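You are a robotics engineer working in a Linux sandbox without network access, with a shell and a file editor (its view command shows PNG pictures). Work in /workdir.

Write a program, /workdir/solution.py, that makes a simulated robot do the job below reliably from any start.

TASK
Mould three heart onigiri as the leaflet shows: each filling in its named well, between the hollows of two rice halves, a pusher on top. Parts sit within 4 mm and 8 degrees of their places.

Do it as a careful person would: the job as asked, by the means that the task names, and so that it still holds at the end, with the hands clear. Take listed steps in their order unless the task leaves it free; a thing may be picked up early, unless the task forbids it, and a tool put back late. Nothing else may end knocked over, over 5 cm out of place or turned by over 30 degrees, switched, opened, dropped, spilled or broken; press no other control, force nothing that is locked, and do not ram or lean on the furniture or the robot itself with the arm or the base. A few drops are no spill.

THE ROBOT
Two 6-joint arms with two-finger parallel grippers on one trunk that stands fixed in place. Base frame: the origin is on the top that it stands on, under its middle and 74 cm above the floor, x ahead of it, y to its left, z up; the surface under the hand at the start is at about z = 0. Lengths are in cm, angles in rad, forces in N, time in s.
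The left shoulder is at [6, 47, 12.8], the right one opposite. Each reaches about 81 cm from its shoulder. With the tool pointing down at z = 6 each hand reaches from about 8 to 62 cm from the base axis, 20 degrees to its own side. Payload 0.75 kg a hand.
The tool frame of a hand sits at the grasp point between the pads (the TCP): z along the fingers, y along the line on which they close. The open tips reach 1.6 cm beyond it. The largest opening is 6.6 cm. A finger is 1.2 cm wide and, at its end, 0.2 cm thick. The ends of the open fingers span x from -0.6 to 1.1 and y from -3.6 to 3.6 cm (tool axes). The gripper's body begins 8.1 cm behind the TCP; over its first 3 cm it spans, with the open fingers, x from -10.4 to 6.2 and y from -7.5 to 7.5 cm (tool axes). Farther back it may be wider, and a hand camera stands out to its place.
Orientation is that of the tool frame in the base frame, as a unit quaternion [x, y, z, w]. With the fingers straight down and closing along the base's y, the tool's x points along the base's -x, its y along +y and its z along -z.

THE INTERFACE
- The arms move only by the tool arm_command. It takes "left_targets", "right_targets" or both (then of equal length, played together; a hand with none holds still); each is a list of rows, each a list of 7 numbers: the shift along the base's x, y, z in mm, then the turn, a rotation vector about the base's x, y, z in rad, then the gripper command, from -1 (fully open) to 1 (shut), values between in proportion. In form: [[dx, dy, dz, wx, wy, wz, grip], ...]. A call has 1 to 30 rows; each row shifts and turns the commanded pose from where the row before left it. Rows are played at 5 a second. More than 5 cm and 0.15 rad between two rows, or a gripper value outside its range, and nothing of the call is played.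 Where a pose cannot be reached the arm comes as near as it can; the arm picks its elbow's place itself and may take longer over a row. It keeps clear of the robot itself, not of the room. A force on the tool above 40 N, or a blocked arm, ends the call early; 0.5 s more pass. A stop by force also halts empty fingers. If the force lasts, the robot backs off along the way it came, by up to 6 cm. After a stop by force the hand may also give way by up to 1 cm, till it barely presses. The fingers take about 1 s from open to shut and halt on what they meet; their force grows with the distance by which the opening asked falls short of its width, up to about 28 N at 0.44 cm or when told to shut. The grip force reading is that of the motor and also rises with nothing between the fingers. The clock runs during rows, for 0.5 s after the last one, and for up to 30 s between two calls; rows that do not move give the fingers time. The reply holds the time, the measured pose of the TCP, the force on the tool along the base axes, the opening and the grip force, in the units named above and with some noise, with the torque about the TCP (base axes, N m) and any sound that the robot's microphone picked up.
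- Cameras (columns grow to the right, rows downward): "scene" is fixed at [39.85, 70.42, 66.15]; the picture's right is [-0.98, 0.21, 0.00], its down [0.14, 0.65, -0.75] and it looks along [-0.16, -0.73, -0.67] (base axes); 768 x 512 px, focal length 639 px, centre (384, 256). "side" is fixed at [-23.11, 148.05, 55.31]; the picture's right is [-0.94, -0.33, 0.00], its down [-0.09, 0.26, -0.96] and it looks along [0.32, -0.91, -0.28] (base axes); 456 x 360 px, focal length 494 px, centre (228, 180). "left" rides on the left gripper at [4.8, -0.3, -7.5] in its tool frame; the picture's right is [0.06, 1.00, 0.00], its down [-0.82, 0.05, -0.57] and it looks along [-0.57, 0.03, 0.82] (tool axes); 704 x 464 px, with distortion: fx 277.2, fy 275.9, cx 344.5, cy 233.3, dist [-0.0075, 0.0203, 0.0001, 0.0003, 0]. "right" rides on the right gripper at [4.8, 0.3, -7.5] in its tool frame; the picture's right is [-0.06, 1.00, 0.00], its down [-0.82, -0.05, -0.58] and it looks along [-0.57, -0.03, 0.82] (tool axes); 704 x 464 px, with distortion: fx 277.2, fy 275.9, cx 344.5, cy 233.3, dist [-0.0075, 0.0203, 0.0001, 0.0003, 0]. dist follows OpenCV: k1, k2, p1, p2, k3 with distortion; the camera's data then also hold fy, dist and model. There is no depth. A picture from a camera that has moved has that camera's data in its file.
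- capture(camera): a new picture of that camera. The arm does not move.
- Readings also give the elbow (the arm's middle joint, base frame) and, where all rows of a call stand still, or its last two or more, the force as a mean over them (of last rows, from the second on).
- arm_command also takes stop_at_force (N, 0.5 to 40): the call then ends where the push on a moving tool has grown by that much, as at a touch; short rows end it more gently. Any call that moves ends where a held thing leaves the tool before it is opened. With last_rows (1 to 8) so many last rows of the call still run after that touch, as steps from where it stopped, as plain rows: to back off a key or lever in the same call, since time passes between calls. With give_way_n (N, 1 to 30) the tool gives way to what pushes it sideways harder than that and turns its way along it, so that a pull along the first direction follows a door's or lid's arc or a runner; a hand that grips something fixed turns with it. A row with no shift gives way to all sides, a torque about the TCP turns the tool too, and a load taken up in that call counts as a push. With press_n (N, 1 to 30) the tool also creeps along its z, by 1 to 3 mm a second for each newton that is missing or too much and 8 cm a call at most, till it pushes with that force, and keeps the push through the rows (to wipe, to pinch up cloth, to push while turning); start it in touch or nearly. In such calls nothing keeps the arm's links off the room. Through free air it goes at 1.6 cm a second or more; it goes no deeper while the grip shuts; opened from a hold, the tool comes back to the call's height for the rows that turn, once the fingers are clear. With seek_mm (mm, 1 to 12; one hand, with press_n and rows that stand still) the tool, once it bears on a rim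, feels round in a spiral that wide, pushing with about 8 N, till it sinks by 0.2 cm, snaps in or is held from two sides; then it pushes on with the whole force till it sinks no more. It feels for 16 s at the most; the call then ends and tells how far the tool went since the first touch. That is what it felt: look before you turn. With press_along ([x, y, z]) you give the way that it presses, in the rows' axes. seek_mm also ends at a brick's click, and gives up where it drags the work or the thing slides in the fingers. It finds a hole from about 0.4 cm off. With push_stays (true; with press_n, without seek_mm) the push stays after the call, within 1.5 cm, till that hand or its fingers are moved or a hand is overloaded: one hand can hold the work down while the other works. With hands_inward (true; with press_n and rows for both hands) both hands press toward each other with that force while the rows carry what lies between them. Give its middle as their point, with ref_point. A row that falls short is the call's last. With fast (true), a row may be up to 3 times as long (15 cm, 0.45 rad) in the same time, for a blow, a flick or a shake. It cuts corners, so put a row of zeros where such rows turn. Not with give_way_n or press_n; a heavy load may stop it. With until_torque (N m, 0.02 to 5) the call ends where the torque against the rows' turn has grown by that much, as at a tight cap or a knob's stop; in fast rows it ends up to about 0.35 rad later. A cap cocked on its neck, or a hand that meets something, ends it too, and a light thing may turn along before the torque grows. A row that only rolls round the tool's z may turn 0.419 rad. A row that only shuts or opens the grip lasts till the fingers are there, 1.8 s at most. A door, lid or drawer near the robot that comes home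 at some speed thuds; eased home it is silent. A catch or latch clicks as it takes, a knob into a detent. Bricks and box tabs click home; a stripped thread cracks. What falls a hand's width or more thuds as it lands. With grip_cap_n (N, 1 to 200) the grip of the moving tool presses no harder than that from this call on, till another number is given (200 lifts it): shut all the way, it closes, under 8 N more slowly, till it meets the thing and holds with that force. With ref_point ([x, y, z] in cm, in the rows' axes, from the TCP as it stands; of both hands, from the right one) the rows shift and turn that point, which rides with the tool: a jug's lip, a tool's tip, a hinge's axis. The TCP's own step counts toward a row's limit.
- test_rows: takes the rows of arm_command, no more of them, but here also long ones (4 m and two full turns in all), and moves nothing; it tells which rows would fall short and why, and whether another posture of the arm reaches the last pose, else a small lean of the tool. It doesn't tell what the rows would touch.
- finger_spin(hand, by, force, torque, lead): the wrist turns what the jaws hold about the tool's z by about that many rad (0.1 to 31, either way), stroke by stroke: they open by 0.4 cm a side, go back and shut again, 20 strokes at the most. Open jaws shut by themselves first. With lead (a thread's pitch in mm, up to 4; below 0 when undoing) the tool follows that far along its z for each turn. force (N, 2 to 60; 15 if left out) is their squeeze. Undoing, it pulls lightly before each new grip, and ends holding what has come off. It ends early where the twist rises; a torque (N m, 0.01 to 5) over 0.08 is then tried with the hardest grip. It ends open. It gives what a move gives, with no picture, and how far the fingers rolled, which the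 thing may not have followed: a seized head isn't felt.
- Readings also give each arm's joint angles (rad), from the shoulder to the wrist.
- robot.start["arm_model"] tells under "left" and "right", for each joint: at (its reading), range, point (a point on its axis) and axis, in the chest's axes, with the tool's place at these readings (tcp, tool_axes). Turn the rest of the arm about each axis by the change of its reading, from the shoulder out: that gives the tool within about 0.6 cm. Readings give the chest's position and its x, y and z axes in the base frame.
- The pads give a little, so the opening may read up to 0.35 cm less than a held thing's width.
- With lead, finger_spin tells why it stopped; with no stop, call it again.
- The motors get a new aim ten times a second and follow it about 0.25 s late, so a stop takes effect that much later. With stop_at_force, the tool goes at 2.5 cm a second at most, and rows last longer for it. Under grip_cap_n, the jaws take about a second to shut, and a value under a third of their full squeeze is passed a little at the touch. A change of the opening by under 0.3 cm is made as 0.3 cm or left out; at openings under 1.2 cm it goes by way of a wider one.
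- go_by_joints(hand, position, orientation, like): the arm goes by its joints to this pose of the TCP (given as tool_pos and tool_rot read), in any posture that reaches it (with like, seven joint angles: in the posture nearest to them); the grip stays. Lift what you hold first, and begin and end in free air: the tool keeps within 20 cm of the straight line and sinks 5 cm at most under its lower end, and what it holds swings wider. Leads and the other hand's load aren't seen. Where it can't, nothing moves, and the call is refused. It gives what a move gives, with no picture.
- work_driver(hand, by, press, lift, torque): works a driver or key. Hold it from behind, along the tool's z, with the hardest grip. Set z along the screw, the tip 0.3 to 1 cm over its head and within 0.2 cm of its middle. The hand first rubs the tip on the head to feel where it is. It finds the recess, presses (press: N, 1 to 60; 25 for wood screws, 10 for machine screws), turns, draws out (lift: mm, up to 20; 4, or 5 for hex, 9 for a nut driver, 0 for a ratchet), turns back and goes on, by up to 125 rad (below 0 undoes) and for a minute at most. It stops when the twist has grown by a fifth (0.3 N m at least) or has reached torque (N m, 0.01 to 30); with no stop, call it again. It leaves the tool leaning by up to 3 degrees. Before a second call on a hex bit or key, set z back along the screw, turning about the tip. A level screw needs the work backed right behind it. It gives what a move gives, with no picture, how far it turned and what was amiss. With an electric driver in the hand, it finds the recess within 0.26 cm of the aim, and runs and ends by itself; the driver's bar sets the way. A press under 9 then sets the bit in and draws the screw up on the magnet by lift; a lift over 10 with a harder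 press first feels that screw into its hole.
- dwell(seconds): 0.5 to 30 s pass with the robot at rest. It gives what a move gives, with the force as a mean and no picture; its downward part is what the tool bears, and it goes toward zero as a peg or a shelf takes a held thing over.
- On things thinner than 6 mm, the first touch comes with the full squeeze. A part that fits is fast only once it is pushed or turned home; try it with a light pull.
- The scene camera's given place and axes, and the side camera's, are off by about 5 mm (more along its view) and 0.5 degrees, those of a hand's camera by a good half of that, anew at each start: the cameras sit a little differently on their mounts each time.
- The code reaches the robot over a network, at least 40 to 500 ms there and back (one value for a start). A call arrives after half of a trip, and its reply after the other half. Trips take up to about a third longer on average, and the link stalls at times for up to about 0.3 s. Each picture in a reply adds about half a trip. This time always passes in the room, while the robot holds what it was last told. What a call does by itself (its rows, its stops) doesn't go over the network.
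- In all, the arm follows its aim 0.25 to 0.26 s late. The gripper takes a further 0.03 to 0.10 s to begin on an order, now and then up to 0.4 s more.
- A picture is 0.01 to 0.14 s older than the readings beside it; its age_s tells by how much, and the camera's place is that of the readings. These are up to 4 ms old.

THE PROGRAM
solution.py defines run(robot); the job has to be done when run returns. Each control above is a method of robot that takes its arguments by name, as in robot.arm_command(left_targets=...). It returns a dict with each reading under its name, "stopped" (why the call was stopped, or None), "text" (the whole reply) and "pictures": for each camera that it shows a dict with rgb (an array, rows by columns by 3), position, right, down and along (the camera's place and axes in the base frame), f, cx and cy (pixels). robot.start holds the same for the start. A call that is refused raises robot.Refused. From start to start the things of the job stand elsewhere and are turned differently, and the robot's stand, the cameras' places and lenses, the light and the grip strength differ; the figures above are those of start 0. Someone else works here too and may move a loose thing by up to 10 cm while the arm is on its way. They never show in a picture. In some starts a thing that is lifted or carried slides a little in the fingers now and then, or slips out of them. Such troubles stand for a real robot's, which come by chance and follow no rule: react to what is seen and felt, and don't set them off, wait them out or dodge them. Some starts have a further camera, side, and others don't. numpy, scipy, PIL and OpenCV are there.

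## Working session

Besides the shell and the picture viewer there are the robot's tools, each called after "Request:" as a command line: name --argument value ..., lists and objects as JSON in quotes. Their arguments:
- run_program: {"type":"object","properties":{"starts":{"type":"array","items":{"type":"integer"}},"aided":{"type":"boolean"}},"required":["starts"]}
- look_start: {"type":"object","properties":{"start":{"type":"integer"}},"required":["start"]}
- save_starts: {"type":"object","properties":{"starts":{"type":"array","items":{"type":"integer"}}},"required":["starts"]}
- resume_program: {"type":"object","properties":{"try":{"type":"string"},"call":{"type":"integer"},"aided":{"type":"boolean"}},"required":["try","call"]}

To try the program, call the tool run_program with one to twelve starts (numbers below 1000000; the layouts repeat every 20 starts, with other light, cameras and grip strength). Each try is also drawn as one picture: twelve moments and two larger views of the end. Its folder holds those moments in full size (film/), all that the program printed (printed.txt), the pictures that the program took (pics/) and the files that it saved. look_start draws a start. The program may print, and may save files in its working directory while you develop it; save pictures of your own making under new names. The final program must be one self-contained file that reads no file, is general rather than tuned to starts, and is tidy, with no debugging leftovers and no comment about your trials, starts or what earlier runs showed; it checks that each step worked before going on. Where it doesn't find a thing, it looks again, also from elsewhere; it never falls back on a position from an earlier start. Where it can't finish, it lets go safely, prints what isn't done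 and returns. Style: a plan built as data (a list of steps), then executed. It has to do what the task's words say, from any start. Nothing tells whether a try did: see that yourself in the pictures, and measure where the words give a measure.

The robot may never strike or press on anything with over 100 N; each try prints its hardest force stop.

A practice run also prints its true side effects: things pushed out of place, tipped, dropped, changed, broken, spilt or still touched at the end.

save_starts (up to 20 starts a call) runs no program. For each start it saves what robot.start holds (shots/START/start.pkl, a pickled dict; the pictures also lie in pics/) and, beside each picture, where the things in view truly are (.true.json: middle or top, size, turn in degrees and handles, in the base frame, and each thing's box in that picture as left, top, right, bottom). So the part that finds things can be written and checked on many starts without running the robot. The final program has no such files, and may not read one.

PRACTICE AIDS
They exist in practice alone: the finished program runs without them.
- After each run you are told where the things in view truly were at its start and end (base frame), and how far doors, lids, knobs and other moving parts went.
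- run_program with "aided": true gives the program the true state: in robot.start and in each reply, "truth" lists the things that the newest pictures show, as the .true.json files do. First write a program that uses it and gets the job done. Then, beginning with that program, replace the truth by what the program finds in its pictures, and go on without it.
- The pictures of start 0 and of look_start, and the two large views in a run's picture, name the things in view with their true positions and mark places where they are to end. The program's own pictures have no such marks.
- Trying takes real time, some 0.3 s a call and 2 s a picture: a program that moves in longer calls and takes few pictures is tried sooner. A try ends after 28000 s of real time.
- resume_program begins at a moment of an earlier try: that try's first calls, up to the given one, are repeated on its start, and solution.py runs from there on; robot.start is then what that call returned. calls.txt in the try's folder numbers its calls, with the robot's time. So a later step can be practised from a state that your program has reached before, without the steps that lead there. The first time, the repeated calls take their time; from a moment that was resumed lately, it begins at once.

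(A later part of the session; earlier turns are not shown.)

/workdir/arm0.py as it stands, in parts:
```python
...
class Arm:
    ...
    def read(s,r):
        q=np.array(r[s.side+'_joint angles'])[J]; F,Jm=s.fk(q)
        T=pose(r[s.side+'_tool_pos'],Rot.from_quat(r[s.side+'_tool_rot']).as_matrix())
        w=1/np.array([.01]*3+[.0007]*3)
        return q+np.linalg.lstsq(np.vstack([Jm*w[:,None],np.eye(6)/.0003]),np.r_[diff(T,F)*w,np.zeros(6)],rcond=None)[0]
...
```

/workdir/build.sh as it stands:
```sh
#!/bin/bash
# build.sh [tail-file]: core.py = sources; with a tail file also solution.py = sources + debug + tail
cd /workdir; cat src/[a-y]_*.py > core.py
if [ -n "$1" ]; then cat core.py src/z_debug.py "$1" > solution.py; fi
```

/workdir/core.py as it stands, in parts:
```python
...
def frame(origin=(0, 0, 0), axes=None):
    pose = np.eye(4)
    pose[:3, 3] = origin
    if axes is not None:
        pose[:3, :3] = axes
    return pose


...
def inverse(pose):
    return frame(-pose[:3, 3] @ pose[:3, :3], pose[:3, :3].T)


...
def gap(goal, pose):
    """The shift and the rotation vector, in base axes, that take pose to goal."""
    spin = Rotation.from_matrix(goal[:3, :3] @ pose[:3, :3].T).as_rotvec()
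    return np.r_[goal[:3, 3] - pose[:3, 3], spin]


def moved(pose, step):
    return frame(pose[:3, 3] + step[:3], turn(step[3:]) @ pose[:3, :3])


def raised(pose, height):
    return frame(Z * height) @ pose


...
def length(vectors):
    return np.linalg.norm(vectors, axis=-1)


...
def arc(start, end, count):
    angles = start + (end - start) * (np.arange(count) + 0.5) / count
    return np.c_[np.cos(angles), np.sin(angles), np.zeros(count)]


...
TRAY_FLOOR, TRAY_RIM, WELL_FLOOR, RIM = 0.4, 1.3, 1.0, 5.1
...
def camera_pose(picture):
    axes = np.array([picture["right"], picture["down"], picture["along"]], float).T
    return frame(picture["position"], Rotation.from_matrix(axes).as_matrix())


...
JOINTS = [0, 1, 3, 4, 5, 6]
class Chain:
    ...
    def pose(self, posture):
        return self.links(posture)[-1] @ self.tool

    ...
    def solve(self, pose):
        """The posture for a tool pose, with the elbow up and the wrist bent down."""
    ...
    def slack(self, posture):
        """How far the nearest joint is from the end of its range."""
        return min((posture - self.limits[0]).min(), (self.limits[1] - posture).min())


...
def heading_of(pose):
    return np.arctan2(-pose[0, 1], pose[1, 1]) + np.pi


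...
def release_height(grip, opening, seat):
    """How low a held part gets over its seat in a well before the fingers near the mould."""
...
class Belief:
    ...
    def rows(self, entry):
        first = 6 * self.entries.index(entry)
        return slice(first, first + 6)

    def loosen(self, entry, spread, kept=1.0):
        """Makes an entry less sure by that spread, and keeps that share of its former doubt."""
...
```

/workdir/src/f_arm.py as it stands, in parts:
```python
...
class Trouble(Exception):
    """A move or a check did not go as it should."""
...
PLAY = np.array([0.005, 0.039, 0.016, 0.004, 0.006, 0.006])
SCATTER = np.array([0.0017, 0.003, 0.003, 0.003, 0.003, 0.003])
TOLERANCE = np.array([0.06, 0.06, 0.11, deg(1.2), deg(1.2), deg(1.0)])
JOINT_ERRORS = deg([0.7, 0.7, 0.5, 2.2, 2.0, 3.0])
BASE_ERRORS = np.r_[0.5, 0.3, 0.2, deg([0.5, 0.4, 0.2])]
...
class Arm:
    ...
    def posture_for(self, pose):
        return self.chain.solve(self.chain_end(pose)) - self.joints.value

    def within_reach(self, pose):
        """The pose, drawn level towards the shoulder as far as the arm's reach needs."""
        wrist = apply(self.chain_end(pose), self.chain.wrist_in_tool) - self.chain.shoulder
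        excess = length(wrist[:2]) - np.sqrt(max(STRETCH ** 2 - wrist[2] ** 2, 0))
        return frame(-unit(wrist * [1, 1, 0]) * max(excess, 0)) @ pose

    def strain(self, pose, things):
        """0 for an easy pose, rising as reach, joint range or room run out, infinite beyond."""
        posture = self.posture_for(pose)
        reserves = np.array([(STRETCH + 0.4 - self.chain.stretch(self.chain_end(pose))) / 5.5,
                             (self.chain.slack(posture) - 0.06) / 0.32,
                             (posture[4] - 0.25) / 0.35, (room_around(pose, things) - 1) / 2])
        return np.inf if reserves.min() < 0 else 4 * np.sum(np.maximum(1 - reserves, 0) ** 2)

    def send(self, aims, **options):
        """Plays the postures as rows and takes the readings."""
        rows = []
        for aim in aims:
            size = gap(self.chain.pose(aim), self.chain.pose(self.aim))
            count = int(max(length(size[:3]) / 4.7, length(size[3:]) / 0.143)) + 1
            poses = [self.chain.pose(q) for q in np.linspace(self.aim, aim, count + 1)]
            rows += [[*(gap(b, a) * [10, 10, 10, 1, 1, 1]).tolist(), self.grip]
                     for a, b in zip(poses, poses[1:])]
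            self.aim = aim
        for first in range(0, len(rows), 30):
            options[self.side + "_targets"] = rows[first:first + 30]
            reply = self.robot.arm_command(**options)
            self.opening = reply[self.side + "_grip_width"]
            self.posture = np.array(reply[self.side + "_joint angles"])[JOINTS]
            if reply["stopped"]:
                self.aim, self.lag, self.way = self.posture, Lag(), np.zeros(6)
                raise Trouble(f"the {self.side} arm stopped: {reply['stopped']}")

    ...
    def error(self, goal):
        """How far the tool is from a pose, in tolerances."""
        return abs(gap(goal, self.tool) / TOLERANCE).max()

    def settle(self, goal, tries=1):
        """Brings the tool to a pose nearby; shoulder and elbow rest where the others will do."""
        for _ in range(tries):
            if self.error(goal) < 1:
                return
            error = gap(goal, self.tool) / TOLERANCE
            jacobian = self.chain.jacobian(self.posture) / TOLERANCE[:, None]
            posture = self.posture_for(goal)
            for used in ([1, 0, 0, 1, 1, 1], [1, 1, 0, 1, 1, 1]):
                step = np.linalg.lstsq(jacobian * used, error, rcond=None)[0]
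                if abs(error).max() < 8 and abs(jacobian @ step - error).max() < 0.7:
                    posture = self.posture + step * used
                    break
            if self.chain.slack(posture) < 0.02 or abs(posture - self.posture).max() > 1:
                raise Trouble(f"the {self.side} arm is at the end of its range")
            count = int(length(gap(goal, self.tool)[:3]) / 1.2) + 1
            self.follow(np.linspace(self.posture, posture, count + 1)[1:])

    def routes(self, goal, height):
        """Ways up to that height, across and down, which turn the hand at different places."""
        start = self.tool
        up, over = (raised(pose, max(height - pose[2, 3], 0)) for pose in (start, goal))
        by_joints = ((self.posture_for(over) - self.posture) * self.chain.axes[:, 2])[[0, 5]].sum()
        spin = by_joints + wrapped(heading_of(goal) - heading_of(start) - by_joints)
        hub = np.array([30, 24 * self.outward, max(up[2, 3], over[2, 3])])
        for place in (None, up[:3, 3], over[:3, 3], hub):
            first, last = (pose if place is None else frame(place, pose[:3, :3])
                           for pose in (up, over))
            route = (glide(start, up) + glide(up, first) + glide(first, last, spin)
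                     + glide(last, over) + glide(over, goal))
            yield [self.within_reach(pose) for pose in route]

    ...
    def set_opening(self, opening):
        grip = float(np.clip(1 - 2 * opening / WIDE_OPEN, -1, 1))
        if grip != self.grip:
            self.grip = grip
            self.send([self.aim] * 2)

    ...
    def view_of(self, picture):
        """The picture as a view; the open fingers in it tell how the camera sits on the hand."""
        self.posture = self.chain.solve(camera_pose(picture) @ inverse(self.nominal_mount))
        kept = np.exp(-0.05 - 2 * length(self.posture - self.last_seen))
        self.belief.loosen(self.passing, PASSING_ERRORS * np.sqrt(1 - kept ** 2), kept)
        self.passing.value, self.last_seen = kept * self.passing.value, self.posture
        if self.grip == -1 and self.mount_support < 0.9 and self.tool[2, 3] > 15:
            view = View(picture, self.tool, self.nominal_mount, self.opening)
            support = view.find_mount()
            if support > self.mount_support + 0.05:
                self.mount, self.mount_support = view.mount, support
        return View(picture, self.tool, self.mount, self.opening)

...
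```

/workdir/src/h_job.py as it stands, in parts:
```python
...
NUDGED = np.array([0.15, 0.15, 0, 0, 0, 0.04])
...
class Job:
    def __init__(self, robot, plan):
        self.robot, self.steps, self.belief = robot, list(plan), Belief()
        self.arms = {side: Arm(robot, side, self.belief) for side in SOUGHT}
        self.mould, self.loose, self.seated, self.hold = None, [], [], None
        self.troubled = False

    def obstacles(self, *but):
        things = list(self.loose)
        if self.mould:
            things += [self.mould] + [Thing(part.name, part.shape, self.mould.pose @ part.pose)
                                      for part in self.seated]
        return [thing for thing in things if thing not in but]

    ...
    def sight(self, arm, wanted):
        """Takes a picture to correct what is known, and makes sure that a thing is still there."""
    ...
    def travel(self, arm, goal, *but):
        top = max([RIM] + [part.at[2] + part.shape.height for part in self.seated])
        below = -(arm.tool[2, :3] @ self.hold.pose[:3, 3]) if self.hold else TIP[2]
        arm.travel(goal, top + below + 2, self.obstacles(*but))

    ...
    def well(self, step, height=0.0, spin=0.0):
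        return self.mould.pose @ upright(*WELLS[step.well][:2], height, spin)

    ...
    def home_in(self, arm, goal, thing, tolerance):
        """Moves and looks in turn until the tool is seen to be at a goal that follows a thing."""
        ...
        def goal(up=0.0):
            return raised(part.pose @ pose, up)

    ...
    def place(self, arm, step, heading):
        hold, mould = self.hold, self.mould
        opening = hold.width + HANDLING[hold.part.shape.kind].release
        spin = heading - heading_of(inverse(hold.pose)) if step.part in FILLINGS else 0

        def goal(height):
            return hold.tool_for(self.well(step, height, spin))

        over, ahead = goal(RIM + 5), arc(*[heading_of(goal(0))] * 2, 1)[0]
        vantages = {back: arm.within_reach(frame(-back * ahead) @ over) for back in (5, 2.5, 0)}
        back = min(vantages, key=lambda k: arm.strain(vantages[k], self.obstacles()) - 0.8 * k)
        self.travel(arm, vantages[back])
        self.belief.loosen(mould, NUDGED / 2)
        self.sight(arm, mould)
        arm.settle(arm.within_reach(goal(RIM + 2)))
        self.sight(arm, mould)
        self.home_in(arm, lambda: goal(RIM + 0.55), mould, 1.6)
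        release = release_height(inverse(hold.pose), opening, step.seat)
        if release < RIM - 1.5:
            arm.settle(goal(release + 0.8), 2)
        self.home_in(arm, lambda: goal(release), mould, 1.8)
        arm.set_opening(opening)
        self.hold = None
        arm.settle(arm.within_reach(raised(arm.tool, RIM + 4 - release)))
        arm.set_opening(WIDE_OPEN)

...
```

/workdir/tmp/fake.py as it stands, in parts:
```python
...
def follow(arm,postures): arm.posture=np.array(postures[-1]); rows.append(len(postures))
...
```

```bash
cd /workdir && mkdir -p old8 && cp src/* old8/ && python - <<'E'
import re
def sub(path,a,b,cnt=1):
    s=open(path).read(); assert s.count(a)>=1,(path,a); open(path,'w').write(s.replace(a,b,cnt))
f='src/f_arm.py'
sub(f,'''SCATTER = np.array([0.0017, 0.003, 0.003, 0.003, 0.003, 0.003])
''','''SCATTER = np.array([0.0017, 0.003, 0.003, 0.003, 0.003, 0.003])
JOINT_CHOICES = np.array(list(np.ndindex(2, 2, 2, 2, 2, 2)))
''')
sub(f,'''            self.opening = reply[self.side + "_grip_width"]
            self.posture = np.array(reply[self.side + "_joint angles"])[JOINTS]
''','''            self.read(reply)
''')
sub(f,'''    def send(self, aims, **options):''','''    def read(self, reply):
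        """Takes the readings; the tool's place is read more finely than the joints are."""
        posture = np.array(reply[self.side + "_joint angles"])[JOINTS]
        miss = reply[self.side + "_tool_pos"] - self.chain.pose(posture)[:3, 3]
        self.posture = posture + np.linalg.pinv(self.chain.jacobian(posture)[:3]) @ miss
        self.opening = reply[self.side + "_grip_width"]

    def send(self, aims, **options):''')
sub(f,'''        """Plays the postures as rows and takes the readings."""''','''        """Plays the postures as rows."""''')
s=open(f).read()
a=s.index('    def settle('); b=s.index('    def routes(')
s=s[:a]+'''    def step_to(self, goal):
        """The joints' step to a pose; those joints rest that would scatter more than they mend."""
        posture = self.posture_for(goal)
        whole = posture - self.posture
        if self.chain.slack(posture) < 0.02 or abs(whole).max() > 1:
            raise Trouble(f"the {self.side} arm is at the end of its range")
        jacobian = self.chain.jacobian(posture) / TOLERANCE[:, None]
        steps = JOINT_CHOICES * (np.linalg.pinv(jacobian * JOINT_CHOICES[:, None]) @ jacobian @ whole)
        scatter = JOINT_CHOICES * (SCATTER + 0.07 * PLAY * (steps * self.way < 0))
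        misses = (length((steps - whole) @ jacobian.T) ** 2
                  + 0.4 * (length(scatter * length(jacobian.T)) ** 2 + JOINT_CHOICES.any(1)))
        return steps[misses.argmin()]

    def settle(self, goal, tries=1):
        """Brings the tool to a pose nearby."""
        for _ in range(tries):
            step = self.step_to(goal)
            if self.error(goal) < 1 or not step.any():
                return
            count = int(length(gap(goal, self.tool)[:3]) / 1.2) + 1
            self.follow(self.posture + np.linspace(0, step, count + 1)[1:])

    def swung(self, pose, height):
        """The pose raised by the shoulder alone, from where the tool comes down most truly."""
        posture = self.posture_for(pose) + self.joints.value
        slope = self.chain.jacobian(posture)[:, 1]
        return moved(pose, slope * height / slope[2])

'''+s[b:]
s=s.replace('''        self.posture = self.chain.solve(camera_pose(picture) @ inverse(self.nominal_mount))
''','')
open(f,'w').write(s)
f='src/h_job.py'
s=open(f).read()
a=s.index('        over, ahead = goal(RIM + 5)'); b=s.index('        arm.set_opening(opening)\n        self.hold = None')
s=s[:a]+'''        def release():
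            return release_height(inverse(self.well(step)) @ goal(0), opening, step.seat)

        def approach(height):
            return arm.swung(goal(min(release() + 0.7, RIM)), height)

        over, ahead = goal(RIM + 5), arc(*[heading_of(goal(0))] * 2, 1)[0]
        vantages = {back: arm.within_reach(frame(-back * ahead) @ over) for back in (5, 2.5, 0)}
        back = min(vantages, key=lambda k: arm.strain(vantages[k], self.obstacles()) - 0.8 * k)
        self.travel(arm, vantages[back])
        self.belief.loosen(mould, NUDGED / 2)
        self.sight(arm, mould)
        arm.settle(arm.swung(goal(RIM), 2))
        self.sight(arm, mould)
        arm.settle(approach(1.15))
        self.home_in(arm, lambda: approach(0.55), mould, 1.6)
        arm.settle(approach(-0.25))
        self.home_in(arm, lambda: goal(release()), mould, 1.8)
'''+s[b:]
s=s.replace('''        self.hold = None
        arm.settle(arm.within_reach(raised(arm.tool, RIM + 4 - release)))''','''        self.hold = None
        arm.settle(arm.within_reach(raised(arm.tool, RIM + 4 - release())))''')
open(f,'w').write(s)
E
./build.sh tmp/t1.py && (python tmp/fake.py 0 1 2 3 4 5 6 7 8 9 > tmp/f1.txt & python tmp/fake.py 10 11 12 13 14 15 16 17 18 19 > tmp/f2.txt; wait; cat tmp/f1.txt tmp/f2.txt)
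```

```text
0  132/ 5/4.4  -48/15/4.4   48/25/4.4  165/10/3.5   45/ 5/3.4  -90/15/2.9  132/ 5/4.4  -48/15/4.4  -48/30/4.4  105/15/4.3   45/ 5/4.3  -15/ 5/4.3 rows 1327 19s choose 1.4 off 1.5
1  132/10/4.4  132/10/4.4  132/10/4.4 -120/20/3.3  -90/20/2.8  -90/20/2.8  132/10/4.4  132/10/4.4  132/10/4.4 -135/25/4.3 -120/10/4.3   15/ 5/4.3 rows 1198 18s choose 1.7 off 1.5
2  -48/ 5/4.4    0/15/4.4    0/30/4.4  165/15/3.7   45/ 5/3.4  -90/15/2.9  -48/ 5/4.4   48/15/4.4    0/30/4.4  165/20/4.3  165/ 5/4.3    0/ 5/4.3 rows 1059 15s choose 1.2 off 1.5
3  132/ 5/4.4  -48/15/4.4    0/25/4.4  135/20/3.6   45/ 5/3.4  -90/15/2.9  132/ 5/4.4   48/15/4.4    0/25/4.4 -180/20/4.3 -180/ 5/4.3    0/ 5/4.3 rows 1226 17s choose 1.5 off 1.5
4 -132/15/4.4 -132/ 5/4.4 -132/ 5/4.4  -90/20/2.8  -90/15/2.9   45/15/3.5 -132/15/4.4 -132/ 5/4.4  -48/ 5/4.4 -135/ 5/4.3  -75/ 5/4.3    0/15/4.3 rows 1206 17s choose 1.3 off 1.5
5 -132/ 5/4.4  -48/10/4.4    0/25/4.4  135/10/3.5  -90/15/2.9  -90/15/2.9  132/ 5/4.4  -48/10/4.4    0/25/4.4 -180/15/4.3   30/ 5/4.3   60/ 5/4.3 rows 1120 17s choose 1.3 off 1.5
6  132/ 5/4.4   48/10/4.4    0/25/4.4  135/15/3.5  -90/15/2.9  -90/20/2.8 -132/ 5/4.4  -48/10/4.4    0/25/4.4 -180/15/4.3   60/ 5/4.3  -30/ 5/4.3 rows 1135 16s choose 1.5 off 1.5
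7  -48/ 5/4.4   48/20/4.4    0/30/4.4  135/20/3.6 -135/ 5/3.5  -90/20/2.8  -48/ 5/4.4    0/20/4.4    0/30/4.4 -180/20/4.3 -180/ 5/4.3  -15/ 5/4.3 rows 1090 17s choose 1.8 off 1.5
8 -180/30/4.4 -180/20/4.4 -132/ 5/4.4  -90/20/2.8  -90/20/2.8  -90/20/2.8 -180/30/4.4 -180/20/4.4   48/15/4.4  -90/ 5/4.3    0/ 5/4.3    0/ 5/4.3 rows 1260 19s choose 1.5 off 1.5
9  132/ 5/4.4  -48/20/4.4    0/30/4.4  165/15/3.7  165/10/3.5  -90/15/2.9  132/ 5/4.4  -48/20/4.4    0/30/4.4  165/20/4.3   90/10/4.3  -15/ 5/4.3 rows 1066 16s choose 1.6 off 1.5
10 -132/ 5/4.4 -132/ 5/4.4 -132/15/4.4  -90/15/2.9   15/10/3.5   15/20/3.7 -132/ 5/4.4 -132/ 5/4.4  -48/10/4.4 -165/ 5/4.3   15/ 5/4.3   15/20/4.3 rows 1296 16s choose 1.2 off 1.5
11  132/ 5/4.4   48/ 5/4.4    0/25/4.4  135/15/3.5   45/ 5/3.4  -90/20/2.8  132/ 5/4.4  -48/10/4.4   48/20/4.4 -180/20/4.3 -165/ 5/4.3  -15/ 5/4.3 rows 1243 17s choose 1.5 off 1.5
12  132/ 5/4.4  -48/10/4.4  -48/15/4.4  135/10/3.5   30/15/3.4   30/15/3.4  132/ 5/4.4  -48/10/4.4  -48/25/4.4  120/15/4.3   60/15/4.3   60/15/4.3 rows 1225 18s choose 1.5 off 1.5
13  132/20/4.4  132/10/4.4  132/ 5/4.4  -90/15/2.9  -90/20/2.8  -90/20/2.8  132/20/4.4  132/10/4.4  132/ 5/4.4 -150/10/4.3  -30/ 5/4.3    0/ 5/4.3 rows 1251 18s choose 1.2 off 1.5
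14  -48/ 5/4.4    0/15/4.4    0/30/4.4  165/10/3.5   45/ 5/3.4  -90/20/2.8  132/ 5/4.4    0/15/4.4    0/30/4.4  165/15/4.3   75/ 5/4.3  -30/ 5/4.3 rows 1093 16s choose 1.4 off 1.5
15  132/ 5/4.4  -48/10/4.4    0/25/4.4  135/15/3.5  -90/10/3.1  -90/20/2.8  132/ 5/4.4  -48/10/4.4   48/20/4.4 -180/15/4.3   75/ 5/4.3  -15/ 5/4.3 rows 1272 18s choose 1.7 off 1.5
16   48/10/4.4    0/25/4.4    0/35/4.4  165/10/3.5   45/ 5/3.4  -90/15/2.9  -48/15/4.4    0/25/4.4    0/35/4.4  165/15/4.3   75/ 5/4.3  -15/ 5/4.3 rows 1147 18s choose 1.4 off 4.1
17  -48/ 5/4.4    0/20/4.4    0/30/4.4  135/20/3.6  165/10/3.5  -90/15/2.9  -48/ 5/4.4    0/20/4.4    0/30/4.4  165/25/4.3  105/10/4.3    0/ 5/4.3 rows 1082 16s choose 1.6 off 1.5
18  -48/ 5/4.4    0/15/4.4    0/30/4.4  135/15/3.5   45/ 5/3.4  -90/20/2.8  -48/ 5/4.4   48/15/4.4    0/30/4.4  120/20/4.3   90/ 5/4.3  -15/ 5/4.3 rows 1212 17s choose 1.5 off 1.5
19  -48/ 5/4.4    0/15/4.4    0/30/4.4  135/25/3.7  165/10/3.5  -90/10/3.1  132/ 5/4.4    0/15/4.4    0/30/4.4  165/30/4.3 -180/15/4.3   60/ 5/4.3 rows 1084 16s choose 1.5 off 1.5
```

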